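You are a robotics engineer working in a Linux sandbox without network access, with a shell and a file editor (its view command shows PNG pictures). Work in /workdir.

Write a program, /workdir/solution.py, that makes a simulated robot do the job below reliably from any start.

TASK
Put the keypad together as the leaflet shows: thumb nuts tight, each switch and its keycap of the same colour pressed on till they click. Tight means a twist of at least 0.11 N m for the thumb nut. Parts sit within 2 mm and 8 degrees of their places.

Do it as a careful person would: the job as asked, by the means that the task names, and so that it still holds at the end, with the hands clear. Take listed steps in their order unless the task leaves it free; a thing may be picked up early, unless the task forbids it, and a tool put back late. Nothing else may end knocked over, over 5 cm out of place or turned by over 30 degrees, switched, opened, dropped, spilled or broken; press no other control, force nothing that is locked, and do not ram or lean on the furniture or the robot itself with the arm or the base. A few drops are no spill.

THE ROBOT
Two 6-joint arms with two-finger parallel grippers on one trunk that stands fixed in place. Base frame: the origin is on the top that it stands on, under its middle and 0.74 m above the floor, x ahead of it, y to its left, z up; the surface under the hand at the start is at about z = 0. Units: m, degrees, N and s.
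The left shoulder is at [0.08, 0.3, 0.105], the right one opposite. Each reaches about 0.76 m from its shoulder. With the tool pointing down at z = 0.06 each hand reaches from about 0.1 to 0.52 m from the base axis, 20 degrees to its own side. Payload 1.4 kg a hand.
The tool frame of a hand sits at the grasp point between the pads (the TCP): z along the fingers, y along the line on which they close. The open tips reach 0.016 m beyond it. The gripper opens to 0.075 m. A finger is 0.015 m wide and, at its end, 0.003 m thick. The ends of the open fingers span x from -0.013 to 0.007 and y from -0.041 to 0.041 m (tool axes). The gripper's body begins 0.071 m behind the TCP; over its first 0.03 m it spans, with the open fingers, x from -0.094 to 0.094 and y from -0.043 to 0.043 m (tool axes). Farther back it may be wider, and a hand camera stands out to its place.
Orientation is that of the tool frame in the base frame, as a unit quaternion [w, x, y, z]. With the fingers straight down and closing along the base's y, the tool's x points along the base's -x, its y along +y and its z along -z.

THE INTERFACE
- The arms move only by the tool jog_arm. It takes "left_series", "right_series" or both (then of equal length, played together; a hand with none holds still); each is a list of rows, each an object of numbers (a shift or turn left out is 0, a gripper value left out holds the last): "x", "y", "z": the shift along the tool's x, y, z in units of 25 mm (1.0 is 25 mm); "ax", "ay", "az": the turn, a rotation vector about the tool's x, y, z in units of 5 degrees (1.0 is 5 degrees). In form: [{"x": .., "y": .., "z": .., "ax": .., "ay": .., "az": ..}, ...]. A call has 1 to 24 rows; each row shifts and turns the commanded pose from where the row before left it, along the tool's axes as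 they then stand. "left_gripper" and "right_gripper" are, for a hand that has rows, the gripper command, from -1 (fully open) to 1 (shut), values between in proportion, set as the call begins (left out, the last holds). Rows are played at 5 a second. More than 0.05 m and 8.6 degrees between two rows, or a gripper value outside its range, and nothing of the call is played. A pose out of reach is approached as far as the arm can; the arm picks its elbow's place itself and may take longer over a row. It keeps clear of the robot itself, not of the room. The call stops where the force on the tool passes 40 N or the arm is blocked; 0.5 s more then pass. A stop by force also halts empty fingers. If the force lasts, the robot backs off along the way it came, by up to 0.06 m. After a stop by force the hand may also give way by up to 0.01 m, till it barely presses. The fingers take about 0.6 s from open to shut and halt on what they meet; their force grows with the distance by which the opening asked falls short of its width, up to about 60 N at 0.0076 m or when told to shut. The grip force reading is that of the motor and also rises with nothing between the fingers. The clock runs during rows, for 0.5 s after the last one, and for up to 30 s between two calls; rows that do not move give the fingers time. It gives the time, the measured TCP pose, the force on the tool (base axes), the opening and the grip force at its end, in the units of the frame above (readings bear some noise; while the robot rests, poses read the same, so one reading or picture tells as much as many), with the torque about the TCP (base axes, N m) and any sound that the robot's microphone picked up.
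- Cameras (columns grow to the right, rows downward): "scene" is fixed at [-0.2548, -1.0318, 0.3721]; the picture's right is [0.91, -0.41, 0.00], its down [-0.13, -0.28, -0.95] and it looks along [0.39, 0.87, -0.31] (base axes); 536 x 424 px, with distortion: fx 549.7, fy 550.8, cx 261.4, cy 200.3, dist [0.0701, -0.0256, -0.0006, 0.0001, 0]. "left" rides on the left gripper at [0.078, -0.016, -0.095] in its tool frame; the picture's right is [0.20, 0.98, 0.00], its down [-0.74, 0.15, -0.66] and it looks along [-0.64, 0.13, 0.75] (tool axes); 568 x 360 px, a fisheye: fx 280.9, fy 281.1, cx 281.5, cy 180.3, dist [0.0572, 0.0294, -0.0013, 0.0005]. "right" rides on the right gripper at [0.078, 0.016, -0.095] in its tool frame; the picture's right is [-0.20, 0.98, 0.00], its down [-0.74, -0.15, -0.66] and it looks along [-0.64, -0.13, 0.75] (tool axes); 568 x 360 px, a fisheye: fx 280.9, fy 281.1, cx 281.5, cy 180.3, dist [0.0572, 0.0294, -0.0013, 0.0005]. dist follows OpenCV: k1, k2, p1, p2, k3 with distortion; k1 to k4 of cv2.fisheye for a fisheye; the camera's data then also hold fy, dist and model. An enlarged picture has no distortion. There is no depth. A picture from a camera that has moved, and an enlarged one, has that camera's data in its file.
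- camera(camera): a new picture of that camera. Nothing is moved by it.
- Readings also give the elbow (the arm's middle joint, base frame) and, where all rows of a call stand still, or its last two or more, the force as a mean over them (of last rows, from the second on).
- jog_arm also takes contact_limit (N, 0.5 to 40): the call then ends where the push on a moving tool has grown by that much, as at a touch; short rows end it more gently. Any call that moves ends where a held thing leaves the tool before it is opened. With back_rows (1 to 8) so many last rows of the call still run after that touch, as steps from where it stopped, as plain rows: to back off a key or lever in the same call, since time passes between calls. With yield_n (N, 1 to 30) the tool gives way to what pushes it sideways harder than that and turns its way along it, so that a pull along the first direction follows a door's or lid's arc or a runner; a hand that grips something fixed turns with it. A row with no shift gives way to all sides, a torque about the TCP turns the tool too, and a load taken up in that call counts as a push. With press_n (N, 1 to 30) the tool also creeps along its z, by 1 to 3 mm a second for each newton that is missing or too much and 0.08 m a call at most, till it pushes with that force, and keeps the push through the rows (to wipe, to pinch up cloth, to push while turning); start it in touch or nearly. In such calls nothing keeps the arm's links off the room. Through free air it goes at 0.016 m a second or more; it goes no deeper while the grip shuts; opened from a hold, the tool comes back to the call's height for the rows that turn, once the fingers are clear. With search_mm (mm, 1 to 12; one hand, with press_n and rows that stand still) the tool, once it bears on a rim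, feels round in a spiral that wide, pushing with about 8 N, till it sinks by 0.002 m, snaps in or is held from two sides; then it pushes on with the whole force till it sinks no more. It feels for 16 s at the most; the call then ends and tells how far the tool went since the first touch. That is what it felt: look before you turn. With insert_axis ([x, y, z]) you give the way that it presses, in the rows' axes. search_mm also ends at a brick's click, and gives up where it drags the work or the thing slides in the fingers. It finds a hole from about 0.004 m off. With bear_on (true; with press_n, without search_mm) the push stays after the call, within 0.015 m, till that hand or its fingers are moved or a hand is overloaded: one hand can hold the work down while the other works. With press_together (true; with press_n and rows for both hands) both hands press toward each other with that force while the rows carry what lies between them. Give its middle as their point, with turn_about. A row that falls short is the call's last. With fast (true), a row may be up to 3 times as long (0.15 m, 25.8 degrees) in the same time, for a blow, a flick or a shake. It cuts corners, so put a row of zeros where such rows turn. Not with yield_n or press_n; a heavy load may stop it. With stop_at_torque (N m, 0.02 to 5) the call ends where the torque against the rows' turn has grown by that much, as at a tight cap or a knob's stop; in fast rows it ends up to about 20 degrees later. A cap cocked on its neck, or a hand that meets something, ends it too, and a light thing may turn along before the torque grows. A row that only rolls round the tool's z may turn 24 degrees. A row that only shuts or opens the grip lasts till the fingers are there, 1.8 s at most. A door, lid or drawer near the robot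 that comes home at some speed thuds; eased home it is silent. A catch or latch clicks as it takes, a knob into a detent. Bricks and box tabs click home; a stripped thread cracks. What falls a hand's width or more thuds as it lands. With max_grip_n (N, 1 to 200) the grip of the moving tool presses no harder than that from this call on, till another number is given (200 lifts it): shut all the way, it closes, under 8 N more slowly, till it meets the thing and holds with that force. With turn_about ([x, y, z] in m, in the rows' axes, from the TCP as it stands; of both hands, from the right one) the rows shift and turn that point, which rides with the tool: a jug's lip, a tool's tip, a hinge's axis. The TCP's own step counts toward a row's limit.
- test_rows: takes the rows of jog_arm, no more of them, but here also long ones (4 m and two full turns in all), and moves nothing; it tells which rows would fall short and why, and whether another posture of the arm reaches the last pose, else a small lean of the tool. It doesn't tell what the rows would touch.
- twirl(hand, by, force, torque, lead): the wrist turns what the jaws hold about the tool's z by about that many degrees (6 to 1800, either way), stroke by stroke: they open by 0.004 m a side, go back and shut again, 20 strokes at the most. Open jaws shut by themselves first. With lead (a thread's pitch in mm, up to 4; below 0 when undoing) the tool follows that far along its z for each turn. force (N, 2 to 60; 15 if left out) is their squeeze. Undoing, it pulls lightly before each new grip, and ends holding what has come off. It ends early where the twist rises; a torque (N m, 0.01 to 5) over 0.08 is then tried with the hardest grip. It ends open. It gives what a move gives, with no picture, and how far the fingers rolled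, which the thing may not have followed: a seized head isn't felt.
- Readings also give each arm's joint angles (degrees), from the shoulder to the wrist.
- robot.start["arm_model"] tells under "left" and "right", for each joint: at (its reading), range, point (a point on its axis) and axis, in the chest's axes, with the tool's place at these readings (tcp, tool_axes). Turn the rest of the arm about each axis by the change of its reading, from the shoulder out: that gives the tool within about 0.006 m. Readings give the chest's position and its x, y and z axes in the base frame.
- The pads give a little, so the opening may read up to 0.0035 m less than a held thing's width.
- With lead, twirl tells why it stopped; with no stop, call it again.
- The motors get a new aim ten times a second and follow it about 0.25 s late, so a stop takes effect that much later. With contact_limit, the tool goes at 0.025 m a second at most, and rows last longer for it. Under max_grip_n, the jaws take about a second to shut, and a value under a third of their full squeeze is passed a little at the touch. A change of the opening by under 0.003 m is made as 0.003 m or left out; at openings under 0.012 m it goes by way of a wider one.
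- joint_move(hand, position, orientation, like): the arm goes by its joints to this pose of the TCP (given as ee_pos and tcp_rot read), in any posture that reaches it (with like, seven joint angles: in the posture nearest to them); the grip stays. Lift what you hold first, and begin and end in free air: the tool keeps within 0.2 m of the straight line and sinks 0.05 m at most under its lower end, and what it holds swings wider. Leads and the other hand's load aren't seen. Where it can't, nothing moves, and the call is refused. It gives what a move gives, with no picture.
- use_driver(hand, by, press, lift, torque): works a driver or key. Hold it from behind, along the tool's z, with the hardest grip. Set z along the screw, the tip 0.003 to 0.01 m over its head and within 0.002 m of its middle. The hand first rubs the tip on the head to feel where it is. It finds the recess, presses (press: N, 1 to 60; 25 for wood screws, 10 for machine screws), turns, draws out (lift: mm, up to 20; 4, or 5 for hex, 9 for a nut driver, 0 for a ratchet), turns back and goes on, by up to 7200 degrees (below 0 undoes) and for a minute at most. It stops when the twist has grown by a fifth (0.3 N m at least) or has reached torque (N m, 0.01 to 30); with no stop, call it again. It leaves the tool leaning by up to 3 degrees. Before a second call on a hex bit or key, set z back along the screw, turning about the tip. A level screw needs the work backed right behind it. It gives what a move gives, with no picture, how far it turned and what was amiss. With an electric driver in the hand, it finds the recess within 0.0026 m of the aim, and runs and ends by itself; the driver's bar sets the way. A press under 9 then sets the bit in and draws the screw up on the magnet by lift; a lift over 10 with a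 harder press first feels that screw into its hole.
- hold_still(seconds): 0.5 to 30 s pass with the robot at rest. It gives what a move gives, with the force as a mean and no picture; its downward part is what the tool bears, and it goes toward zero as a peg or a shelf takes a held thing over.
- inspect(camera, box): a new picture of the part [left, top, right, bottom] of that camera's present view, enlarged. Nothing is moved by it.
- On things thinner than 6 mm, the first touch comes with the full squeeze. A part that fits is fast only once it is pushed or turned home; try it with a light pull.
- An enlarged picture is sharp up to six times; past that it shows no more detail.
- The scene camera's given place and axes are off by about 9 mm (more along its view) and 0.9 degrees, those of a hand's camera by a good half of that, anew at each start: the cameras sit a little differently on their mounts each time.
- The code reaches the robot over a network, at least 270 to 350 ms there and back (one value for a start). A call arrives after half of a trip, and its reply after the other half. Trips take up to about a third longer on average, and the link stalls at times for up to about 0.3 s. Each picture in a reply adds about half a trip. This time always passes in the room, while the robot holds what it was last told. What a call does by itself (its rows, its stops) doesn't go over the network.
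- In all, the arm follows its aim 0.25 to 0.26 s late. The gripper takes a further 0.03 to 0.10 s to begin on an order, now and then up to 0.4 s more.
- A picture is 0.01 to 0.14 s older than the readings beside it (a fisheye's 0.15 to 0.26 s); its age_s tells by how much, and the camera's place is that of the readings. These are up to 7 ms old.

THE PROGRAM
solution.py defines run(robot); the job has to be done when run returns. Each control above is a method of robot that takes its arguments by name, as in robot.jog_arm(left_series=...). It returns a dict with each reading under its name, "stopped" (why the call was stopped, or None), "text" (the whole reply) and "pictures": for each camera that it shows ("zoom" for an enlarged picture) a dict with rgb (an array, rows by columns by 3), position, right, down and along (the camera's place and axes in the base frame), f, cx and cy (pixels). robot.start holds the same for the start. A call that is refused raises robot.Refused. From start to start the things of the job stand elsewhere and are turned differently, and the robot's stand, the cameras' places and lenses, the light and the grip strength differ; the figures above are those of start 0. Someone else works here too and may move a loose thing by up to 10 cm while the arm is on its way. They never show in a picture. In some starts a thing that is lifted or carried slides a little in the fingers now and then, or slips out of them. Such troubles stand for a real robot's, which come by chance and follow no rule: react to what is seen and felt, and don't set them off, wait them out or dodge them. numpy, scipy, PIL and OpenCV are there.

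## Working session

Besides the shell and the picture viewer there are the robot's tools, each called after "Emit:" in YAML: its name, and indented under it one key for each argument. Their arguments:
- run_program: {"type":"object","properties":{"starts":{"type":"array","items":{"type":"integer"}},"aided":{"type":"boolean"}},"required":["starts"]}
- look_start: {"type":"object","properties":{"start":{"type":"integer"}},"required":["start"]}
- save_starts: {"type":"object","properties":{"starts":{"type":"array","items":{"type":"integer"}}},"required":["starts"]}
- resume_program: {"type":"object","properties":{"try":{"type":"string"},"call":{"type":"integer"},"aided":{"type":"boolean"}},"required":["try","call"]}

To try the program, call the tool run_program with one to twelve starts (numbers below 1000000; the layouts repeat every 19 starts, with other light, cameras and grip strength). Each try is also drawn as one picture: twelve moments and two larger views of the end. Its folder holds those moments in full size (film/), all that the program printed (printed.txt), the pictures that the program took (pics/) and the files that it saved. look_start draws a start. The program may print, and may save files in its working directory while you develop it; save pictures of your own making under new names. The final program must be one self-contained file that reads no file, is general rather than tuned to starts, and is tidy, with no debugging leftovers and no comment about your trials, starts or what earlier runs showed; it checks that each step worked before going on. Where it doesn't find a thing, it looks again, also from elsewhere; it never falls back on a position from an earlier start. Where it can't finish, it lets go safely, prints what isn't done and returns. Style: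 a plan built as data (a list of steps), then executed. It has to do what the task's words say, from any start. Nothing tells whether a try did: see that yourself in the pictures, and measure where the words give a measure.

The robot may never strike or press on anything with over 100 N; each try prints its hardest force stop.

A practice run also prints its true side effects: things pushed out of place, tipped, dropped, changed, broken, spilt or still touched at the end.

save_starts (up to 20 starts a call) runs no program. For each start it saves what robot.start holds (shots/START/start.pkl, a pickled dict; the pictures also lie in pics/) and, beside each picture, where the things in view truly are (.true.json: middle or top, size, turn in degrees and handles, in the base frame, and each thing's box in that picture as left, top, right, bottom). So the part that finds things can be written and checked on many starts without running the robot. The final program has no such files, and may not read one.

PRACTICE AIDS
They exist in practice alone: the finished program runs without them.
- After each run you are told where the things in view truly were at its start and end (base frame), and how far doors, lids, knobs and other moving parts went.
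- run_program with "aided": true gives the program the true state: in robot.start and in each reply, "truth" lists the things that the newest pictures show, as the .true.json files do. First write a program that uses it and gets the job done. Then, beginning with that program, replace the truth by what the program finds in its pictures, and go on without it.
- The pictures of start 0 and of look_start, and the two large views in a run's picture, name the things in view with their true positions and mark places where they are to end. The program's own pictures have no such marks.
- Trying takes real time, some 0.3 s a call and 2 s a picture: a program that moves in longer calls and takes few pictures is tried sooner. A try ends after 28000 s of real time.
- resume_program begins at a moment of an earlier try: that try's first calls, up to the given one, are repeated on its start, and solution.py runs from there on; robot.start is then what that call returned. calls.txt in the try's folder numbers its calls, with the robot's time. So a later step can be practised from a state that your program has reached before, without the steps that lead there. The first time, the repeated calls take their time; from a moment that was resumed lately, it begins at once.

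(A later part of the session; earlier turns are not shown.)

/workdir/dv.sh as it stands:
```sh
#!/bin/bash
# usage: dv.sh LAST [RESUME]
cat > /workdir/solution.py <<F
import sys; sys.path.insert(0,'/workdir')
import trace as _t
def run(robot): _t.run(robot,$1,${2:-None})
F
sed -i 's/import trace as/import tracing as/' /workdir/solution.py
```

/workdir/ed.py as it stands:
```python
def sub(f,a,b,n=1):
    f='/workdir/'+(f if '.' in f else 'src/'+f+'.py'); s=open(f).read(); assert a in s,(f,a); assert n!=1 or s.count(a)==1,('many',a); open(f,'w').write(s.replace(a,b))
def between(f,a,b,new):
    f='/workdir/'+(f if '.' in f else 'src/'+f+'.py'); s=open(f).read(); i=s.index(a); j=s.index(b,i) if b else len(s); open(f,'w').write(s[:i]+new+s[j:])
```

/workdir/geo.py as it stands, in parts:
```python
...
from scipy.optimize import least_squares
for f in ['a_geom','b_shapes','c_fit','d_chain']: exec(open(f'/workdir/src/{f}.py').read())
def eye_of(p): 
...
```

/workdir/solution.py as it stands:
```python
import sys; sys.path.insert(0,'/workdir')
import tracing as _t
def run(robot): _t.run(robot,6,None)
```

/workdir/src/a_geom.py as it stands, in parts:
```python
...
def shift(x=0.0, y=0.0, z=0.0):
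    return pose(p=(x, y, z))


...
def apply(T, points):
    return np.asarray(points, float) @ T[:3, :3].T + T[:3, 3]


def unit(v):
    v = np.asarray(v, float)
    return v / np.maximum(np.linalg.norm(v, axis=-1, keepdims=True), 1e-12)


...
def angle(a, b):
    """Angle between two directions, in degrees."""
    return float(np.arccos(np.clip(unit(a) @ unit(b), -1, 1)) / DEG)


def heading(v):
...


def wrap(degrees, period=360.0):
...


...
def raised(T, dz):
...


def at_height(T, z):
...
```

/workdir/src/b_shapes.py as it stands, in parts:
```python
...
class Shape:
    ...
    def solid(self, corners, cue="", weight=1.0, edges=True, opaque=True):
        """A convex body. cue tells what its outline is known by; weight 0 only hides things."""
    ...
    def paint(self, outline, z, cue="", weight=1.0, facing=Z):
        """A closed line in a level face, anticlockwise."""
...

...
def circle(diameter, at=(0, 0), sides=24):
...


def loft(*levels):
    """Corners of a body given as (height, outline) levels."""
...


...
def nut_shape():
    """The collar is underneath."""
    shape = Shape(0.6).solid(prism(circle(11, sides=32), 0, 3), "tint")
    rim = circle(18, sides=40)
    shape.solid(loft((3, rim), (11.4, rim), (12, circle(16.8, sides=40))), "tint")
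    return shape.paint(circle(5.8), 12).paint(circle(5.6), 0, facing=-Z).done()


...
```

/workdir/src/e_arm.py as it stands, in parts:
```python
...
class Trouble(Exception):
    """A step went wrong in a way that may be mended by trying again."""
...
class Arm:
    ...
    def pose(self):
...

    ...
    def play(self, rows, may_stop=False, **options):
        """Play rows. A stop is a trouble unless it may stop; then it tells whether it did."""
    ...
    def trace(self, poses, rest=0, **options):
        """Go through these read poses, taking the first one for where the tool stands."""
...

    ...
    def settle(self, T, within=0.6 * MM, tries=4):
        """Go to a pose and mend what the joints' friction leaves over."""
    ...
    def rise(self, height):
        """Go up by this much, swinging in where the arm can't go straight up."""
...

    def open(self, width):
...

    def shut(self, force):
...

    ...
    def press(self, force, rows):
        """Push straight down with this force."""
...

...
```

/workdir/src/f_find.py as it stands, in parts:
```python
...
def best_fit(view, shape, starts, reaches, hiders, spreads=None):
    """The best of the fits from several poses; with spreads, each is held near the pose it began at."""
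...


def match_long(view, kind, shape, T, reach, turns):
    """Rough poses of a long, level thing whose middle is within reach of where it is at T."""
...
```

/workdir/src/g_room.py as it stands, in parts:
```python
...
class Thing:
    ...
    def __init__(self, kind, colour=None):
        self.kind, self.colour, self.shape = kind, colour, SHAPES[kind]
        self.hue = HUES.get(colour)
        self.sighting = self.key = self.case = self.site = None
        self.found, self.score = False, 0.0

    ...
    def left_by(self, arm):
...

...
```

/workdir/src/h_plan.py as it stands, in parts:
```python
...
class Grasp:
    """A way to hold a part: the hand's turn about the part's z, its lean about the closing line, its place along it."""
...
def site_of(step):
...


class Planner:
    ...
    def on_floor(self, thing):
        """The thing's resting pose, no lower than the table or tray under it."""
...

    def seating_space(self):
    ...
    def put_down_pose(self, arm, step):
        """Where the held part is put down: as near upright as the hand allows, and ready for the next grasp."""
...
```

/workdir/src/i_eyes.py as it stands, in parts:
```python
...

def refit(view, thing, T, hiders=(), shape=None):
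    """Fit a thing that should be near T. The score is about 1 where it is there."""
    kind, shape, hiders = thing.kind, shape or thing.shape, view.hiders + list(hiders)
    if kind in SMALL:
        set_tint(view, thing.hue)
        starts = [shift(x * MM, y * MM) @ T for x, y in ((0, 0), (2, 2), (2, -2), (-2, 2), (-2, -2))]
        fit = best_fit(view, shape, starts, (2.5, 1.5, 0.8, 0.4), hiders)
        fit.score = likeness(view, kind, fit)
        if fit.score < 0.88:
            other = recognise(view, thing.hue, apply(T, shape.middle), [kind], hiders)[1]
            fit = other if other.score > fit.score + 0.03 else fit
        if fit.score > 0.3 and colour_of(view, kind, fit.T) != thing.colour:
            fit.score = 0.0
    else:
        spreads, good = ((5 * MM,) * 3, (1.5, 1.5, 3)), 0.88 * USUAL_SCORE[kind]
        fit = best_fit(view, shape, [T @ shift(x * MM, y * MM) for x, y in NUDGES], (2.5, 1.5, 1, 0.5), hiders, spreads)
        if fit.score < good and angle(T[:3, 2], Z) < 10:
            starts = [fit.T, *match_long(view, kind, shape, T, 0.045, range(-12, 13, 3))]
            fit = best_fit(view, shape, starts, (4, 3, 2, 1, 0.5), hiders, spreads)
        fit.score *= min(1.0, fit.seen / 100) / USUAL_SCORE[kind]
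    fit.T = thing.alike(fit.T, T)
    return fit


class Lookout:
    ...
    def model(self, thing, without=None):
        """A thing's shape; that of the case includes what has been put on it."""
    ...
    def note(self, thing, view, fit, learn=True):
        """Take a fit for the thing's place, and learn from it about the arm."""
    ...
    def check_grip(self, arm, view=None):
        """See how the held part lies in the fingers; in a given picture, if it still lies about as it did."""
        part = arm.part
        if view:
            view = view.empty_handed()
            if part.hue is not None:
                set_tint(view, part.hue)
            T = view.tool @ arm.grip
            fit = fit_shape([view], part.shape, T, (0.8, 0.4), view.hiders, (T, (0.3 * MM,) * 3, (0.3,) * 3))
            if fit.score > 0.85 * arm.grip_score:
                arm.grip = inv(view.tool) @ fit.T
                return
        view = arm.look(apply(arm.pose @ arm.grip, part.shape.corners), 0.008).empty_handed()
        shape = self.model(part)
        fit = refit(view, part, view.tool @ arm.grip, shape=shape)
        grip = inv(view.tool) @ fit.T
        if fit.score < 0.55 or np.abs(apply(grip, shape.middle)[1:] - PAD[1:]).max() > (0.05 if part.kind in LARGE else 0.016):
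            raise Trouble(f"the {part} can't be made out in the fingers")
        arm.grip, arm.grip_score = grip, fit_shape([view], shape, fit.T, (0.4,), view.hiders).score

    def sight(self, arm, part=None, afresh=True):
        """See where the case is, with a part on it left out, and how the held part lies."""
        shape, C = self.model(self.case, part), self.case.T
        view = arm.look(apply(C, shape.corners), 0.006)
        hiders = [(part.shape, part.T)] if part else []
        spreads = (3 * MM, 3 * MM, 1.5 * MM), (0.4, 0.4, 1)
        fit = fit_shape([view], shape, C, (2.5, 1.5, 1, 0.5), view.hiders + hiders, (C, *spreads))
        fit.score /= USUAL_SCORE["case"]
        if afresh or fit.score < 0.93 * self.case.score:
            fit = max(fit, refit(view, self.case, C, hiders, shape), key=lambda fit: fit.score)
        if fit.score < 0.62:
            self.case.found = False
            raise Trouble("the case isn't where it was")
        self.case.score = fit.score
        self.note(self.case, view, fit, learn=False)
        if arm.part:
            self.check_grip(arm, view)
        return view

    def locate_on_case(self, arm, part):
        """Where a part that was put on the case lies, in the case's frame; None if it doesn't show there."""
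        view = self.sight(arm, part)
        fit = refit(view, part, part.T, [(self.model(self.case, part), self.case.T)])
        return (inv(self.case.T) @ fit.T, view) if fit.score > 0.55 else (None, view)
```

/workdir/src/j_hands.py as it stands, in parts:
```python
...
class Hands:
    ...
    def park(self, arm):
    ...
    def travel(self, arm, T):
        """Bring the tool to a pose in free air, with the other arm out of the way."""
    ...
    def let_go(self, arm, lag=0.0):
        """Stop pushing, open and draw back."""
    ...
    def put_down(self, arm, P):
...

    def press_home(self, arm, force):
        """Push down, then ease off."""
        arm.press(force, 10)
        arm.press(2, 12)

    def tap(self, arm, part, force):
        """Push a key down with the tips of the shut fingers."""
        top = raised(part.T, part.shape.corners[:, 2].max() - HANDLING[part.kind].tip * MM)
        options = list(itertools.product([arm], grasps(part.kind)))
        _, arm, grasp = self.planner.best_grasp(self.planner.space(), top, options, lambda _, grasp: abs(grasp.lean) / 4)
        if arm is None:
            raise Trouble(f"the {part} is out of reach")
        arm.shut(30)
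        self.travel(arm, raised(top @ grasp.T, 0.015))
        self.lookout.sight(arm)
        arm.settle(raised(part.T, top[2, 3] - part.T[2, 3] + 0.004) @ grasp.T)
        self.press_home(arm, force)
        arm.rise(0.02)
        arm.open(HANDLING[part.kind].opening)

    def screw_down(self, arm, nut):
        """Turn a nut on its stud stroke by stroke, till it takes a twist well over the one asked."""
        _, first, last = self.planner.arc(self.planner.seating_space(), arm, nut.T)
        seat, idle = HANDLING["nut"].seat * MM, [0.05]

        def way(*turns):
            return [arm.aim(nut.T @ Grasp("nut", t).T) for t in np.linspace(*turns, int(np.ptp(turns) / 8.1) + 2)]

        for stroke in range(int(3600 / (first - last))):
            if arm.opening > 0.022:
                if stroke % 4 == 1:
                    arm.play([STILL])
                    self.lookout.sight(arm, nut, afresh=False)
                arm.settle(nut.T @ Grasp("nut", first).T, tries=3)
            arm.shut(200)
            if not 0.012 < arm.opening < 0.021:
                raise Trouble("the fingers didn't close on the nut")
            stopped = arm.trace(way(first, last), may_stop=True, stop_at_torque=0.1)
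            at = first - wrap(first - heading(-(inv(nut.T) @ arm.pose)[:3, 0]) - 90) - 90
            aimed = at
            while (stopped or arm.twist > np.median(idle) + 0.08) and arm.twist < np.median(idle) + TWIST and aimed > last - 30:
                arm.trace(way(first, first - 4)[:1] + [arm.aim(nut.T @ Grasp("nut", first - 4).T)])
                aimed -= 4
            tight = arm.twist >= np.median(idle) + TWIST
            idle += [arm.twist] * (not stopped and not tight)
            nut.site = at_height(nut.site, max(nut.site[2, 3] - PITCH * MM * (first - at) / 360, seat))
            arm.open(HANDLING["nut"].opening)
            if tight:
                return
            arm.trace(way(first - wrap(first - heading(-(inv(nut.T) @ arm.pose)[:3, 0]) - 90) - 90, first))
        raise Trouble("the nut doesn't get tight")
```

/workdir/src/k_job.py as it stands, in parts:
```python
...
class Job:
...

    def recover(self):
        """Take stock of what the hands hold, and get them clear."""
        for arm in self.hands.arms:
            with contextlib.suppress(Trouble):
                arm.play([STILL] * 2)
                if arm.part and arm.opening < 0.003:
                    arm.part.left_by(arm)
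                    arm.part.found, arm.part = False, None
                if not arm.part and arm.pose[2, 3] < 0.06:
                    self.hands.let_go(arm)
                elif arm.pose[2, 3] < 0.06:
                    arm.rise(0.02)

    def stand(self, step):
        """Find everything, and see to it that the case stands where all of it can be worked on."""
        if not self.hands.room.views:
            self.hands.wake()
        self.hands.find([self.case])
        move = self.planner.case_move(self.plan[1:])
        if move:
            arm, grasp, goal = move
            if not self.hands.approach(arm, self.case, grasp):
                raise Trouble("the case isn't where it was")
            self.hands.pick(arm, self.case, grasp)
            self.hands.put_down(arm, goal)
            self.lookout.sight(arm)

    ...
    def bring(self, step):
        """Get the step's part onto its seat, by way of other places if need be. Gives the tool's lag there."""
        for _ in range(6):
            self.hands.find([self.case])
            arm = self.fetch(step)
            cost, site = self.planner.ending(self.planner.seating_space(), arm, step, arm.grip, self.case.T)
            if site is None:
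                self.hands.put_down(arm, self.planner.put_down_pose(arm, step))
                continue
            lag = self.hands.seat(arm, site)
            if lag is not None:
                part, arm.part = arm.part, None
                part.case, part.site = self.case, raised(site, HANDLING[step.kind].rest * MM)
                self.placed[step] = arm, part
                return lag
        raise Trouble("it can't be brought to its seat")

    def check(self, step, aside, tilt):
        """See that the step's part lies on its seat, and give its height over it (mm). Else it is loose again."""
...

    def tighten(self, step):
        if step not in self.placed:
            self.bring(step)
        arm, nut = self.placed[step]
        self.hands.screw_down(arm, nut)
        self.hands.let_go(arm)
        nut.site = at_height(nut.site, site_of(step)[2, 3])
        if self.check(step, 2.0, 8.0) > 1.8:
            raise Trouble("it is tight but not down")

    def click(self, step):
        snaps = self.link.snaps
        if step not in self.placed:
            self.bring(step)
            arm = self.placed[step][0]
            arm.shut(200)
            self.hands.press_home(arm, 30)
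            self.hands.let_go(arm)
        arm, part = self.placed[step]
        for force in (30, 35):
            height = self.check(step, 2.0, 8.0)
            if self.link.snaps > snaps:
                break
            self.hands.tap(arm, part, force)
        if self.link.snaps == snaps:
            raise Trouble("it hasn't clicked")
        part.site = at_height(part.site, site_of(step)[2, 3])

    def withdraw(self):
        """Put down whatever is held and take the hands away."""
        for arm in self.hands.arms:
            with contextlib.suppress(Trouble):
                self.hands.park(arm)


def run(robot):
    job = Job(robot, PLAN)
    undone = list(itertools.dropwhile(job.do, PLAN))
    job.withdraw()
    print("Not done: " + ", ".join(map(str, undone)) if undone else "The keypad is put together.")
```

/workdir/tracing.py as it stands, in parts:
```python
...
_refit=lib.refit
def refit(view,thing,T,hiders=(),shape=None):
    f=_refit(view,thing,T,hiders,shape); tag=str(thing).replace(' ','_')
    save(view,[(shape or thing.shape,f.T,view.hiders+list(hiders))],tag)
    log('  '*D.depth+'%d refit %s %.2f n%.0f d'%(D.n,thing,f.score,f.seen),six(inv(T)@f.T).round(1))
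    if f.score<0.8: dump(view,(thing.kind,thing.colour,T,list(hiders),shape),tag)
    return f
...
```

```bash
cd /workdir && cat > e1.py <<'E'
from ed import *
sub('b_shapes','''    rim = circle(18, sides=40)
    shape.solid(loft((3, rim), (11.4, rim), (12, circle(16.8, sides=40))), "tint")
    return shape.paint(circle(5.8), 12)''','''    rim = circle(18.4, sides=40)
    shape.solid(loft((2.9, rim), (11.4, rim), (12, circle(17, sides=40))), "tint")
    return shape.paint(circle(6.2), 12)''')
sub('i_eyes','''def refit(view, thing, T, hiders=(), shape=None):''','''def refit(view, thing, T, hiders=(), shape=None, spreads=((5 * MM,) * 3, (1.5, 1.5, 3))):''')
between('i_eyes','''        spreads, good = ((5 * MM,)''','''        fit.score *= min(1.0, fit.seen / 100)''','''        starts = [T @ shift(x * MM, y * MM) for x, y in NUDGES]
        fit = best_fit(view, shape, starts, (2.5, 1.5, 1, 0.5), hiders, spreads)
        if fit.score < 0.88 * USUAL_SCORE[kind] and angle(T[:3, 2], Z) < 10:
            starts = [fit.T, *match_long(view, kind, shape, T, 0.045, range(-12, 13, 3))]
            fit = best_fit(view, shape, starts, (4, 3, 2, 1, 0.5), hiders, spreads)
            starts = [fit.T @ shift(x * MM) for x in HOLES[1:4] - HOLES[2]]
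            fit = best_fit(view, shape, starts, (2.5, 1.5, 1, 0.5), hiders, spreads)
''')
sub('i_eyes','''refit(view, self.case, C, hiders, shape), key''','''refit(view, self.case, C, hiders, shape, spreads), key''')
sub('i_eyes','''        shape = self.model(part)
        fit = refit(view, part, view.tool @ arm.grip, shape=shape)
        grip = inv(view.tool) @ fit.T
        if fit.score < 0.55 or np.abs(apply(grip, shape.middle)[1:] - PAD[1:]).max() > (0.05 if part.kind in LARGE else 0.016):
''','''        shape, arm.grip_score = self.model(part), 0.0
        fit = refit(view, part, view.tool @ arm.grip, shape=shape)
        grip = inv(view.tool) @ fit.T
        astray = np.abs(apply(grip, shape.middle) - PAD)[1:].max()
        if fit.score < 0.55 or astray > (0.05 if part.kind in LARGE else 0.016):
''')
between('i_eyes','''        return (inv(self.case.T) @ fit.T, view)''',None,'''        T = inv(self.case.T) @ fit.T
        if part.kind in SMALL:  # its bearing is seen better than its distance
            ray = unit(apply(T, part.shape.middle) - apply(inv(self.case.T), view.eye[:3, 3]))
            farther = (part.site - T)[:2, 3] @ ray[:2] / max(ray[:2] @ ray[:2], 0.15)
            T = pose(p=ray * np.clip(farther, -4 * MM, 4 * MM)) @ T
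        return T if fit.score > 0.55 else None, view
''')
between('j_hands','''    def screw_down''',None,'''    def screw_down(self, arm, nut):
        """Turn a nut on its stud stroke by stroke, till it takes a twist well over the one asked."""
        handling, idle = HANDLING["nut"], [0.05]
        _, first, last = self.planner.arc(self.planner.seating_space(), arm, nut.T)

        def hold(degrees):
            return nut.T @ Grasp("nut", degrees).T

        def turned():
            return first - 90 + wrap(heading(-(inv(nut.T) @ arm.pose)[:3, 0]) - first + 90)

        def sweep(start, end, **options):
            turns = np.linspace(start, end, int(abs(end - start) / 8.1) + 2)
            return arm.trace([arm.aim(hold(degrees)) for degrees in turns], **options)

        if arm.opening > 0.022:
            self.travel(arm, raised(hold(first), 0.02))
            arm.open(handling.opening)
        for stroke in range(int(3600 / (first - last))):
            if arm.opening > 0.022:
                if stroke % 4 < 2 - stroke // 4:
                    self.lookout.sight(arm, nut, afresh=False)
                arm.settle(hold(first), tries=3)
            arm.shut(200)
            if not 0.012 < arm.opening < 0.021:
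                raise Trouble("the fingers didn't close on the nut")
            start = turned()
            stiff = sweep(start, last, may_stop=True, stop_at_torque=0.1) or arm.twist > np.median(idle) + 0.08
            idle += [arm.twist] * (not stiff)
            for degrees in turned() - np.arange(0, 42, 3) if stiff else ():
                if arm.twist < np.median(idle) + TWIST and degrees > last - 12:
                    sweep(degrees, degrees - 3)
            tight = arm.twist >= np.median(idle) + TWIST
            height = nut.site[2, 3] / MM - PITCH * (start - turned()) / 360
            nut.site = at_height(nut.site, max(height, handling.seat) * MM)
            arm.open(handling.opening)
            if tight:
                return
            sweep(turned(), first)
        raise Trouble("the nut doesn't get tight")
''')
sub('j_hands','''                if stroke % 4 < 2 - stroke // 4:
''','''                if stroke < 2 or stroke % 4 == 1:
                    arm.play([STILL])
''')
between('k_job','''    def recover''','''    def stand''','''    def recover(self):
        """Take stock of what the hands hold, and get them clear."""
        for arm in self.hands.arms:
            with contextlib.suppress(Trouble):
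                arm.play([STILL] * 2)
                if arm.part and arm.opening < 0.003:
                    arm.part.left_by(arm)
                    arm.part.found, arm.part = False, None
                if not arm.part and arm.pose[2, 3] < 0.06:
                    self.hands.let_go(arm)
                elif arm.pose[2, 3] < 0.06:
                    arm.rise(0.02)
                if arm.part and (arm.part is self.case or not arm.grip_score):
                    self.put_aside(arm)

    def put_aside(self, arm):
        step = self.plan[self.things.index(arm.part)]
        P = self.planner.on_floor(self.case) if arm.part is self.case else self.planner.put_down_pose(arm, step)
        self.hands.put_down(arm, P)

''')
sub('k_job','''                self.hands.put_down(arm, self.planner.put_down_pose(arm, step))
''','''                self.hands.put_down(arm, self.planner.put_down_pose(arm, step))
''')
between('k_job','''    def tighten''','''def run''','''    def tighten(self, step):
        if step not in self.placed:
            self.bring(step)
        arm, nut = self.placed[step]
        for _ in range(2 if nut.fast is None else 0):
            self.hands.screw_down(arm, nut)
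            self.hands.let_go(arm)
            height = self.check(step, 2.0, 8.0)
            nut.site = at_height(nut.site, site_of(step)[2, 3] + max(height - 1, 0) * MM)
            if height < 1.8:
                return
        nut.fast = False
        raise Trouble("it is tight but not down")

    def click(self, step):
        if step not in self.placed:
            self.bring(step)
            arm, part = self.placed[step]
            arm.shut(200)
            self.hands.press_home(arm, part, 30)
            self.hands.let_go(arm)
        arm, part = self.placed[step]
        for force in (30, 35):
            self.check(step, 2.0, 8.0)
            if part.fast:
                part.site = at_height(part.site, site_of(step)[2, 3])
                return
            self.hands.tap(arm, part, force)
        raise Trouble("it hasn't clicked")

    def withdraw(self):
        """Put down whatever is held and take the hands away."""
        for arm in self.hands.arms:
            with contextlib.suppress(Trouble):
                if arm.part:
                    self.put_aside(arm)
        for arm in self.hands.arms:
            with contextlib.suppress(Trouble):
                self.hands.park(arm)


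''')
between('j_hands','''    def press_home''','''    def tap''','''    def press_home(self, arm, part, force):
        """Push a part down, listening for its click, then ease off."""
        snaps = self.link.snaps
        try:
            arm.press(force, 10)
        finally:
            part.fast = part.fast or self.link.snaps > snaps
            arm.press(2, 12)

''')
sub('j_hands','self.press_home(arm, force)','self.press_home(arm, part, force)')
sub('g_room','self.sighting = self.key = self.case = self.site = None','self.sighting = self.key = self.case = self.site = self.fast = None')
sub('tracing.py','''def refit(view,thing,T,hiders=(),shape=None):
    f=_refit(view,thing,T,hiders,shape)''','''def refit(view,thing,T,hiders=(),shape=None,*more):
    f=_refit(view,thing,T,hiders,shape,*more)''')
E
python e1.py && ./dv.sh 17 && python -c "import lib" && grep -n "STEP" runs/030_start2/log.txt
```

```text
1:=== STEP 0 stand the case call 0 t 0 real 0
99:=== STEP 1 lay the board call 114 t 140 real 115
141:=== STEP 2 lay the plate call 152 t 191 real 157
187:=== STEP 3 tighten the brass nut call 203 t 259 real 235
```

Emit:
run_program:
  starts: [0,2,3]

```text
start 0: the program ran to its end; ended at 1516 s after 892 calls; force stops 0; side effects: none; picture: runs/031_start0/film.png
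truly, at the start (base frame, m): keypad case middle [0.333, -0.187, 0.015], turned -72.0 degrees; circuit board middle [0.352, 0.06, 0.013], turned -90.0 degrees; switch plate middle [0.334, -0.424, 0.016], turned -90.0 degrees; thumb nut middle [0.151, 0.158, 0.012], turned -114.0 degrees; thumb nut middle [0.402, -0.426, 0.006], turned -81.0 degrees; red switch middle [0.107, 0.104, 0.008], turned -6.0 degrees; orange switch middle [0.205, -0.154, 0.008], turned 74.0 degrees; yellow switch middle [0.323, 0.15, 0.014], turned 28.0 degrees; green switch middle [0.307, -0.037, 0.014], turned 131.0 degrees; blue switch middle [0.038, -0.102, 0.008], turned -143.0 degrees; purple switch middle [0.437, 0.056, 0.008], turned 127.0 degrees; red keycap middle [0.286, -0.471, 0.012], turned 30.0 degrees; orange keycap middle [0.226, -0.254, 0.006], turned -160.0 degrees; yellow keycap middle [0.143, -0.448, 0.012], turned 45.0 degrees; green keycap middle [0.088, -0.445, 0.006], turned -156.0 degrees; blue keycap middle [0.245, -0.206, 0.006], turned 35.0 degrees
truly, at the end (base frame, m): keypad case middle [0.333, -0.188, 0.015], turned -72.0 degrees; circuit board middle [0.334, -0.187, 0.014], turned -72.0 degrees; switch plate middle [0.333, -0.188, 0.02], turned 108.0 degrees; thumb nut middle [0.359, -0.27, 0.028], turned -14.0 degrees; thumb nut middle [0.307, -0.106, 0.028], turned 159.0 degrees; red switch middle [0.318, -0.143, 0.025], turned 107.0 degrees; orange switch middle [0.324, -0.161, 0.025], turned 108.0 degrees; yellow switch middle [0.33, -0.179, 0.026], turned 17.0 degrees; green switch middle [0.307, -0.037, 0.014], turned 131.0 degrees; blue switch middle [0.038, -0.102, 0.008], turned -143.0 degrees; purple switch middle [0.437, 0.056, 0.008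], turned 127.0 degrees; red keycap middle [0.295, -0.47, 0.012], turned 38.0 degrees; orange keycap middle [0.226, -0.254, 0.006], turned -160.0 degrees; yellow keycap middle [0.15, -0.449, 0.012], turned 46.0 degrees; green keycap middle [0.088, -0.445, 0.006], turned -156.0 degrees; blue keycap middle [0.245, -0.206, 0.006], turned 35.0 degrees
click the yellow switch: jog_arm was refused: 35 is not a number from 1 to 30
click the yellow switch: jog_arm was refused: 35 is not a number from 1 to 30
click the yellow switch: jog_arm was refused: 35 is not a number from 1 to 30
click the yellow switch: jog_arm was refused: 35 is not a number from 1 to 30
click the yellow switch: jog_arm was refused: 35 is not a number from 1 to 30
click the yellow switch: jog_arm was refused: 35 is not a number from 1 to 30
click the yellow switch: jog_arm was refused: 35 is not a number from 1 to 30
click the yellow switch: jog_arm was refused: 35 is not a number from 1 to 30
undone 10

start 2: the program ran to its end; ended at 661 s after 413 calls; force stops 0; side effects: none; picture: runs/031_start2/film.png
truly, at the start (base frame, m): keypad case middle [0.3, 0.07, 0.015], turned -90.0 degrees; circuit board middle [0.397, 0.344, 0.013], turned -95.0 degrees; switch plate middle [0.347, -0.177, 0.016], turned -92.0 degrees; thumb nut middle [0.249, 0.201, 0.006], turned -30.0 degrees; thumb nut middle [0.364, -0.013, 0.006], turned -152.0 degrees; orange switch middle [0.449, 0.172, 0.008], turned -173.0 degrees; yellow switch middle [0.159, 0.279, 0.006], turned -13.0 degrees; green switch middle [0.39, 0.436, 0.014], turned -4.0 degrees; blue switch middle [0.29, 0.214, 0.008], turned -134.0 degrees; purple switch middle [0.107, 0.112, 0.008], turned -5.0 degrees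; red keycap middle [0.432, -0.024, 0.006], turned 157.0 degrees; orange keycap middle [0.338, -0.312, 0.006], turned 57.0 degrees; yellow keycap middle [0.244, 0.037, 0.006], turned -173.0 degrees; green keycap middle [0.202, -0.254, 0.012], turned -58.0 degrees; blue keycap middle [0.132, -0.122, 0.01], turned 120.0 degrees; purple keycap middle [0.166, -0.017, 0.006], turned 84.0 degrees
truly, at the end (base frame, m): keypad case middle [0.301, 0.07, 0.015], turned -90.0 degrees; circuit board middle [0.302, 0.07, 0.014], turned -90.0 degrees; switch plate middle [0.301, 0.07, 0.02], turned -90.0 degrees; thumb nut middle [0.301, 0.156, 0.028], turned 28.0 degrees; thumb nut middle [0.249, -0.047, 0.006], turned -54.0 degrees; red switch middle [0.119, 0.365, 0.008], turned -171.0 degrees; orange switch middle [0.449, 0.172, 0.008], turned -173.0 degrees; yellow switch middle [0.159, 0.279, 0.006], turned -13.0 degrees; green switch middle [0.39, 0.436, 0.014], turned -4.0 degrees; blue switch middle [0.29, 0.214, 0.008], turned -134.0 degrees; purple switch middle [0.107, 0.112, 0.008], turned -5.0 degrees; red keycap middle [0.432, -0.024, 0.006], turned 157.0 degrees; orange keycap middle [0.338, -0.312, 0.006], turned 57.0 degrees; yellow keycap middle [0.244, 0.037, 0.006], turned -173.0 degrees; green keycap middle [0.202, -0.254, 0.012], turned -58.0 degrees; blue keycap middle [0.132, -0.122, 0.01], turned 120.0 degrees
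tighten the brass nut: the fingers didn't close on the nut
tighten the brass nut: the fingers didn't close on the nut
tighten the brass nut: the fingers didn't close on the nut
tighten the brass nut: the fingers didn't close on the nut
tighten the brass nut: the fingers didn't close on the nut
tighten the brass nut: the fingers didn't close on the nut
tighten the brass nut: the fingers didn't close on the nut
tighten the brass nut: the fingers didn't close on the nut
undone 13

start 3: the program ran to its end; ended at 3843 s after 2549 calls; force stops 0; side effects: none; picture: runs/031_start3/film.png
truly, at the start (base frame, m): keypad case middle [0.224, 0.152, 0.015], turned 2.0 degrees; circuit board middle [0.452, 0.31, 0.013], turned -90.0 degrees; switch plate middle [0.368, -0.113, 0.016], turned -87.0 degrees; thumb nut middle [0.161, 0.231, 0.006], turned -65.0 degrees; thumb nut middle [0.444, -0.067, 0.006], turned -119.0 degrees; red switch middle [0.298, 0.39, 0.014], turned -79.0 degrees; orange switch middle [0.421, 0.128, 0.008], turned 145.0 degrees; yellow switch middle [0.404, 0.407, 0.014], turned 119.0 degrees; green switch middle [0.176, 0.357, 0.008], turned -74.0 degrees; blue switch middle [0.51, 0.318, 0.008], turned 161.0 degrees; purple switch middle [0.416, 0.215, 0.014], turned -164.0 degrees; red keycap middle [0.149, -0.021, 0.009], turned -14.0 degrees; orange keycap middle [0.472, 0.069, 0.006], turned -140.0 degrees; yellow keycap middle [0.314, -0.073, 0.012], turned 25.0 degrees; green keycap middle [0.415, 0.17, 0.006], turned 125.0 degrees; blue keycap middle [0.297, -0.25, 0.006], turned 110.0 degrees
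truly, at the end (base frame, m): keypad case middle [0.225, 0.153, 0.015], turned 2.0 degrees; switch plate middle [0.225, 0.153, 0.02], turned 2.0 degrees; thumb nut middle [0.311, 0.156, 0.028], turned 143.0 degrees; thumb nut middle [0.139, 0.15, 0.028], turned -27.0 degrees; green switch middle [0.234, 0.153, 0.025], turned -178.0 degrees; blue switch middle [0.253, 0.154, 0.025], turned 92.0 degrees; purple switch middle [0.272, 0.155, 0.025], turned -178.0 degrees; red keycap middle [0.177, 0.151, 0.035], turned -178.0 degrees; orange keycap middle [0.196, 0.152, 0.035], turned 2.0 degrees; yellow keycap middle [0.215, 0.153, 0.035], turned -178.0 degrees; green keycap middle [0.234, 0.153, 0.035], turned -178.0 degrees; blue keycap middle [0.297, -0.25, 0.006], turned 110.0 degrees; purple keycap middle [0.373, 0.105, 0.006], turned 141.0 degrees; cell middle [0.37, -0.49, 0.015], turned -90.0 degrees; switch board middle [0.367, 0.311, 0.007], turned -89.0 degrees; rest middle [0.37, -0.49, 0.007], turned -90.0 degrees
tighten the brass nut: the left arm was stopped in row 5 (left hand): the held thing left the tool; the commanded pose is now the measured one
click the green keycap: it doesn't lie on its seat
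click the green keycap: the green keycap isn't to be found
click the green keycap: the green keycap isn't to be found
click the green keycap: the green keycap isn't to be found
click the green keycap: the green keycap isn't to be found
click the green keycap: the green keycap isn't to be found
click the green keycap: the green keycap isn't to be found
click the green keycap: the green keycap isn't to be found
undone 3
```

```bash
cd /workdir && cat > lg.sh <<'E'
#!/bin/bash
# lg.sh RUN STEP [N]: the log of one step
sed -n "/=== STEP $2 /,/=== STEP $(($2+1)) /p" runs/$1/log.txt | grep -v ' note(\|check_grip(. \.)' | cut -c1-${4:-135} | head -${3:-80}
E
chmod +x lg.sh; grep -h "STEP\|UNDONE" runs/031_start3/log.txt; ./lg.sh 031_start0 7 75
```

```text
=== STEP 0 stand the case call 0 t 0 real 0
=== STEP 1 lay the board call 86 t 106 real 100
=== STEP 2 lay the plate call 130 t 165 real 151
=== STEP 3 tighten the brass nut call 182 t 230 real 231
=== STEP 4 tighten the brass nut call 443 t 672 real 647
=== STEP 5 click the red switch call 583 t 950 real 895
=== STEP 6 click the orange switch call 630 t 1014 real 950
=== STEP 7 click the yellow switch call 723 t 1141 real 1053
=== STEP 8 click the green switch call 791 t 1253 real 1155
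=== STEP 9 click the blue switch call 844 t 1331 real 1235
=== STEP 10 click the purple switch call 890 t 1399 real 1302
=== STEP 11 click the red keycap call 930 t 1458 real 1367
=== STEP 12 click the orange keycap call 1013 t 1576 real 1469
=== STEP 13 click the yellow keycap call 1056 t 1643 real 1550
=== STEP 14 click the green keycap call 1094 t 1705 real 1629
UNDONE 3 call 2549 real 2972
=== STEP 7 click the yellow switch call 632 t 1076 real 1023
632 choose(click the yellow switch [yellow switch]) -> [yellow switch L g(90,-24,0)]  
632 approach(L yellow switch g(90,-24,0))
  637 travel(L <313 166 68 h118 t24>) -> None  
  638 open(L 0.028) -> None F[0.8, -0.3, 0.8] w27.9 tw -0.04 
  639 refit yellow switch 0.93 n433 d [-1.1 -3.1  4.6 -0.6  0.4  0.2]
639 pick(L yellow switch g(90,-24,0))
  641 settle(L <317 161 50 h118 t24> 0.0015 2) -> None [ 0.2 -0.2  0.3  0.3 -0.1 -0.2] 
  642 refit yellow switch 0.97 n432 d [ 0.3  0.2 -0.2  0.  -0.2 -0.2]
  643 settle(L <320 156 38 h118 t24> 0.0015 2) -> None [-0.6  0.1  0.  -0.2  0.  -0.1] 
  644 refit yellow switch 1.02 n418 d [-0.1  0.2 -0.5  0.  -0.3 -0.3]
  645 settle(L <321 153 31 h117 t24>) -> None [ 0.4  0.2 -0.4 -0.2 -0.1  0.1] 
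  646 shut(L 30) -> None F[0.5, -0.3, 0.8] w14.6 
  647 settle(L <322 153 58 h117 t24> 0.0056 3) -> None [ 2.2 -0.9  1.7  0.2  0.4 -0.2] 
    648 refit yellow switch 1.09 n345 d [-0.2  0.4  1.1  0.4  0.7 -0.4]
  648 check_grip(L) -> None (array([   0. ,   -5.3,   22.8, -114.5,  113.6,   23.5]), np.float64(0.78)) 
648 seat(L <-10 0 17 h-90 t0>)
  651 travel(L <329 -175 60 h108 t24>) -> None  
    652 refit case 0.99 n745 d [-0.9  3.  -2.3 -0.3  0.4  0.1]
  652 sight(L) -> . 0.99 cpu 1.9
  653 line_up(L <-10 0 17 h-90 t0> 7 0.45)
        658 refit yellow switch 0.99 n346 d [-0.  -0.3  0.2 -0.2 -0.1  0.1]
    658 sight(L) -> . 0.98 
    662 sight(L) -> . 0.99 
    665 sight(L) -> . 0.98 
    669 sight(L) -> . 0.98 
    673 sight(L) -> . 0.98 
    = [0.4  4.26]
  678 lower(L <333 -179 16 h-163 t1> -1.7) -> 4.1 (array([1.34, 0.86]), 'F[5.2, -7.9, 2.3] w14.6') 
  679 lower(L <333 -179 16 h-163 t1> -1.7 3.74) -> 3.74 (array([0.59, 0.5 ]), 'F[-1.6, 2.4, 0.5] w14.6') 
680 shut(L 200) -> None F[0.5, -1.1, 1.8] w14.6 
681 press(L 30 10) -> None ('F[-1.3, 3.4, 17.9] w14.3', 'z 35.3') 
682 press(L 2 12) -> None ('F[-2.9, 5.9, 8.0] w14.6', 'z 37.5') 
683 open(L 0.0266) -> None F[-3.1, 3.5, 6.9] w26.5 tw -0.03 
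685 settle(L <332 -176 67 h108 t26> 0.006 3) -> None [ 2.8 -0.2  6.   0.2  0.6  0.2] 
    686 refit case 0.99 n848 d [ 0.2 -0.8  0.2  0.   0.  -0. ]
  686 sight(L yellow switch) -> . 0.99 cpu 1.9
  686 refit yellow switch 0.94 n391 d [-0.2  1.   0.   0.8 -0.  -0.6]
686 locate_on_case(L yellow switch) -> [<-10 0 19 h-91 t1> .] [-0.1 -0.   0.8  0.8 -0.  -0.6] cpu 2.2
686 tap(L yellow switch 30)
  687 shut(L 30) -> None F[1.1, -1.2, 1.0] w0.0 
  688 travel(L <331 -175 66 h107 t24>) -> None  
    689 refit case 0.99 n894 d [ 0.1  0.  -1.4 -0.1  0.1 -0. ]
  689 sight(L) -> . 0.99 cpu 2.1
  693 settle(L <331 -175 55 h107 t24>) -> None [ 2.4 -0.1  3.2 -0.2  0.5 -0.3] 
  694 press(L 30 10) -> None ('F[-1.9, 3.0, 15.7] w0.0', 'z 46.0') 
  695 press(L 2 12) -> None ('F[-2.2, 5.2, 7.1] w0.0', 'z 48.0') 
  697 settle(L <331 -175 68 h107 t25> 0.004 3) -> None [ 6.5  0.3 15.2  0.2  1.3 -0.1] 
  698 open(L 0.028) -> None F[0.4, -1.8, 0.3] w28.1 tw 0.00 
    699 refit case 0.98 n835 d [-0.3 -0.1  0.8  0.   0.1  0. ]
  699 sight(L yellow switch) -> . 0.98 cpu 1.8
  699 refit yellow switch 0.94 n373 d [-0.1  1.8 -0.3  0.2 -0.3 -0.3]
699 locate_on_case(L yellow switch) -> [<-9 -0 19 h-90 t0> .] [ 0.2  0.   0.9  0.2 -0.3 -0.3] cpu 2.1
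699 tap(L yellow switch 35)
  700 shut(L 30) -> None F[0.6, -0.3, 0.2] w0.0 
  701 travel(L <331 -175 65 h107 t24>) -> None  
    702 refit case 0.98 n882 d [ 0.1  1.3 -0.5 -0.1 -0.1  0.1]
  702 sight(L) -> . 0.98 cpu 2.2
  706 settle(L <332 -175 54 h107 t24>) -> None [-0.9  1.3  0.1  0.1 -0.4 -0.3] 
    !! press jog_arm was refused: 35 is not a number from 1 to 30
  707 press(L 2 12) -> None ('F[0.6, -0.6, 2.9] w0.0', 'z 50.1') 
  !! tap jog_arm was refused: 35 is not a number from 1 to 30
PRINT click the yellow switch: jog_arm was refused: 35 is not a number from 1 to 30
709 open(L 0.012) -> None F[-1.7, 2.4, 0.2] w12.1 tw -0.02 
710 settle(L <334 -175 76 h108 t25> 0.006 3) -> None [ 1.2 -0.2  2.3 -0.   0.2  0. ] 
    712 refit case 1.03 n805 d [-0.2  0.2  0.  -0.  -0.   0. ]
  712 sight(L yellow switch) -> . 1.03 cpu 1.8
  712 refit yellow switch 0.99 n392 d [-0.2 -0.3  1.   0.3  0.5 -0.2]
712 locate_on_case(L yellow switch) -> [<-10 0 19 h-90 t1> .] [-0.3 -0.   0.8  0.3  0.5 -0.2] cpu 2.2
712 tap(L yellow switch 30)
  713 shut(L 30) -> None F[-1.0, 1.8, 0.1] w0.0 
  714 travel(L <332 -175 65 h107 t24>) -> None  
    715 refit case 0.97 n865 d [ 0.4 -1.1  0.2 -0.   0.  -0.1]
  715 sight(L) -> . 0.97 cpu 2.3
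  718 settle(L <331 -175 54 h107 t24>) -> None [ 0.2 -0.4 -0.  -0.1 -0.2 -0.1] 
```

```bash
cd /workdir && for r in 031_start0 031_start3; do grep -h "=== STEP\|press(\|heard\|locate_on_case\| tap(\|put_down(\|^ *[0-9]* seat(\|    = \[" runs/$r/log.txt | sed -n '/STEP 5/,$p' | cut -c1-110 | head -$([ $r = 031_start0 ] && echo 18 || echo 95); done
```

```text
=== STEP 5 click the red switch call 523 t 915 real 895
539 seat(R <-48 0 17 h0 t0>)
    = [0.37 6.96]
562 press(R 30 10) -> None ('F[-3.8, 0.8, 25.9] w14.5', 'z 36.7') 
563 press(R 2 12) -> None ('F[-4.4, -1.1, 7.5] w14.5', 'z 38.7') 
567 locate_on_case(R red switch) -> [<-48 0 18 h-0 t1> .] [ 0.   0.1 -0.2  0.5 -1.4 -0.4] 
567 tap(R red switch 30)
    [576 jog_arm] None ['heard: snap']
  576 press(R 30 10) -> None ('F[0.5, -0.4, 24.6] w0.0', 'z 48.5') 
  577 press(R 2 12) -> None ('F[-3.2, -1.7, 6.6] w0.0', 'z 49.7') 
581 locate_on_case(R red switch) -> [<-48 0 17 h0 t0> .] [-0.1  0.  -1.2 -0.2 -0.2  0. ] cpu 1.7
=== STEP 6 click the orange switch call 581 t 1002 real 964
596 seat(R <-29 0 17 h0 t0>)
    = [0.4  7.31]
  [627 jog_arm] None ['heard: snap']
627 press(R 30 10) -> None ('F[-4.5, 1.4, 26.0] w14.5', 'z 37.0') 
628 press(R 2 12) -> None ('F[-5.2, -1.3, 5.9] w14.5', 'z 39.0') 
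632 locate_on_case(R orange switch) -> [<-29 -0 18 h1 t1> .] [-0.  -0.   0.   0.3  0.8  0.6] 
=== STEP 5 click the red switch call 583 t 950 real 895
600 seat(L <-48 0 17 h0 t0>)
    = [0.26 7.54]
  [625 jog_arm] None ['heard: snap']
625 press(L 30 10) -> None ('F[1.1, 3.0, 29.0] w14.3', 'z 34.1') 
626 press(L 2 12) -> None ('F[-2.6, 1.0, 5.1] w14.3', 'z 37.7') 
630 locate_on_case(L red switch) -> [<-48 0 18 h-0 t0> .] [-0.   0.1 -0.3 -0.  -0.4 -0. ] 
=== STEP 6 click the orange switch call 630 t 1014 real 950
646 put_down(L <188 50 0 h-150 t0>)
673 seat(L <-29 0 17 h-90 t0>)
    = [0.36 7.2 ]
705 press(L 30 10) -> None ('F[2.0, 1.9, 29.1] w14.3', 'z 34.0') 
706 press(L 2 12) -> None ('F[2.2, 0.5, 6.6] w14.3', 'z 38.4') 
710 locate_on_case(L orange switch) -> [<-29 -0 19 h-90 t2> .] [ 0.1  0.   0.8 -1.4  0.5  0.5] cpu 1.9
710 tap(L orange switch 30)
    [718 jog_arm] None ['heard: snap']
  718 press(L 30 10) -> None ('F[0.6, 3.2, 27.0] w0.0', 'z 45.6') 
  719 press(L 2 12) -> None ('F[-0.7, 2.3, 5.2] w0.0', 'z 49.6') 
723 locate_on_case(L orange switch) -> [<-29 -0 18 h-90 t0> .] [ 0.   0.  -0.3  0.2  0.2 -0.3] cpu 1.8
=== STEP 7 click the yellow switch call 723 t 1141 real 1053
740 seat(L <-10 0 17 h0 t0>)
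    = [0.5  7.26]
    = [0.37 6.84]
773 press(L 30 10) -> None ('F[1.1, 3.2, 28.5] w14.3', 'z 34.5') 
774 press(L 2 12) -> None ('F[-0.4, 2.2, 5.8] w14.3', 'z 38.1') 
778 locate_on_case(L yellow switch) -> [<-10 -0 19 h0 t1> .] [ 0.  -0.1  1.   0.2 -0.6  0.2] cpu 2.2
778 tap(L yellow switch 30)
    [786 jog_arm] None ['heard: snap']
  786 press(L 30 10) -> None ('F[2.6, 3.8, 27.4] w0.0', 'z 46.3') 
  787 press(L 2 12) -> None ('F[-1.8, 1.9, 6.3] w0.0', 'z 49.8') 
791 locate_on_case(L yellow switch) -> [<-10 0 18 h-0 t1> .] [-0.   0.1 -0.4  0.7 -0.2 -0. ] cpu 2.2
=== STEP 8 click the green switch call 791 t 1253 real 1155
808 seat(L <10 0 17 h90 t0>)
    = [0.57 7.12]
  [839 jog_arm] None ['heard: snap']
839 press(L 30 10) -> None ('F[1.0, 1.4, 27.1] w13.6', 'z 35.5') 
840 press(L 2 12) -> None ('F[-1.6, 1.6, 5.8] w12.8', 'z 39.1') 
844 locate_on_case(L green switch) -> [<10 0 18 h90 t0> .] [ 0.   0.  -0.4 -0.1 -0.5  0.1] cpu 2.7
=== STEP 9 click the blue switch call 844 t 1331 real 1235
859 seat(L <29 0 17 h-90 t0>)
    = [0.49 7.42]
  [885 jog_arm] None ['heard: snap']
885 press(L 30 10) -> None ('F[1.6, 2.7, 27.9] w12.8', 'z 36.4') 
886 press(L 2 12) -> None ('F[-1.5, 2.9, 5.5] w12.8', 'z 39.3') 
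890 locate_on_case(L blue switch) -> [<29 0 18 h-90 t1> .] [-0.  -0.  -0.4  0.2  0.5 -0.1] cpu 2.8
=== STEP 10 click the purple switch call 890 t 1399 real 1302
903 seat(L <48 0 17 h-90 t0>)
    = [0.44 6.24]
  [925 jog_arm] None ['heard: snap']
925 press(L 30 10) -> None ('F[1.3, 1.9, 28.8] w14.3', 'z 34.8') 
926 press(L 2 12) -> None ('F[-1.7, 3.0, 5.0] w14.3', 'z 37.6') 
930 locate_on_case(L purple switch) -> [<48 -0 17 h-90 t1> .] [ 0.3  0.  -0.7 -0.2 -1.  -0.5] cpu 2.9
=== STEP 11 click the red keycap call 930 t 1458 real 1367
947 put_down(R <133 31 2 h90 t10>)
985 seat(L <-48 0 29 h0 t0>)
    = [0.44 6.51]
  [1009 jog_arm] None ['heard: snap']
1009 press(L 30 10) -> None ('F[-13.1, 3.5, 31.9] w16.7', 'z 43.3') 
1010 press(L 2 12) -> None ('F[-1.9, 1.9, 5.3] w16.7', 'z 47.4') 
1013 locate_on_case(L red keycap) -> [<-48 -0 29 h1 t1> .] [ 0.  -0.  -0.3 -0.7 -0.8  0.6] cpu 2.6
=== STEP 12 click the orange keycap call 1013 t 1576 real 1469
1031 seat(L <-29 0 29 h0 t0>)
    = [0.58 6.86]
  [1052 jog_arm] None ['heard: snap']
1052 press(L 30 10) -> None ('F[1.4, 2.6, 28.0] w16.7', 'z 41.3') 
1053 press(L 2 12) -> None ('F[0.4, 1.8, 6.2] w16.7', 'z 45.1') 
1056 locate_on_case(L orange keycap) -> [<-29 -0 30 h-1 t2> .] [ 0.  -0.1 -0.1 -0.5 -1.4 -1. ] cpu 3.7
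=== STEP 13 click the yellow keycap call 1056 t 1643 real 1550
1073 seat(L <-10 0 29 h180 t0>)
    = [0.18 6.67]
  [1090 jog_arm] None ['heard: snap']
1090 press(L 30 10) -> None ('F[1.4, 2.9, 27.7] w16.9', 'z 41.6') 
1091 press(L 2 12) -> None ('F[-0.4, 1.6, 4.2] w16.9', 'z 45.0') 
1094 locate_on_case(L yellow keycap) -> [<-9 -0 29 h179 t1> .] [-0.   0.2 -0.4  0.6  0.4 -1. ] cpu 3.5
=== STEP 14 click the green keycap call 1094 t 1705 real 1629
1113 seat(L <10 0 29 h0 t0>)
    = [0.35 7.04]
  [1129 jog_arm] None ['heard: snap']
1129 press(L 30 10) -> None ('F[1.7, 2.8, 26.4] w16.7', 'z 42.5') 
1130 press(L 2 12) -> None ('F[-1.8, 1.8, 3.7] w16.7', 'z 45.6') 
1134 locate_on_case(L green keycap) -> [None .] None cpu 4.3
```

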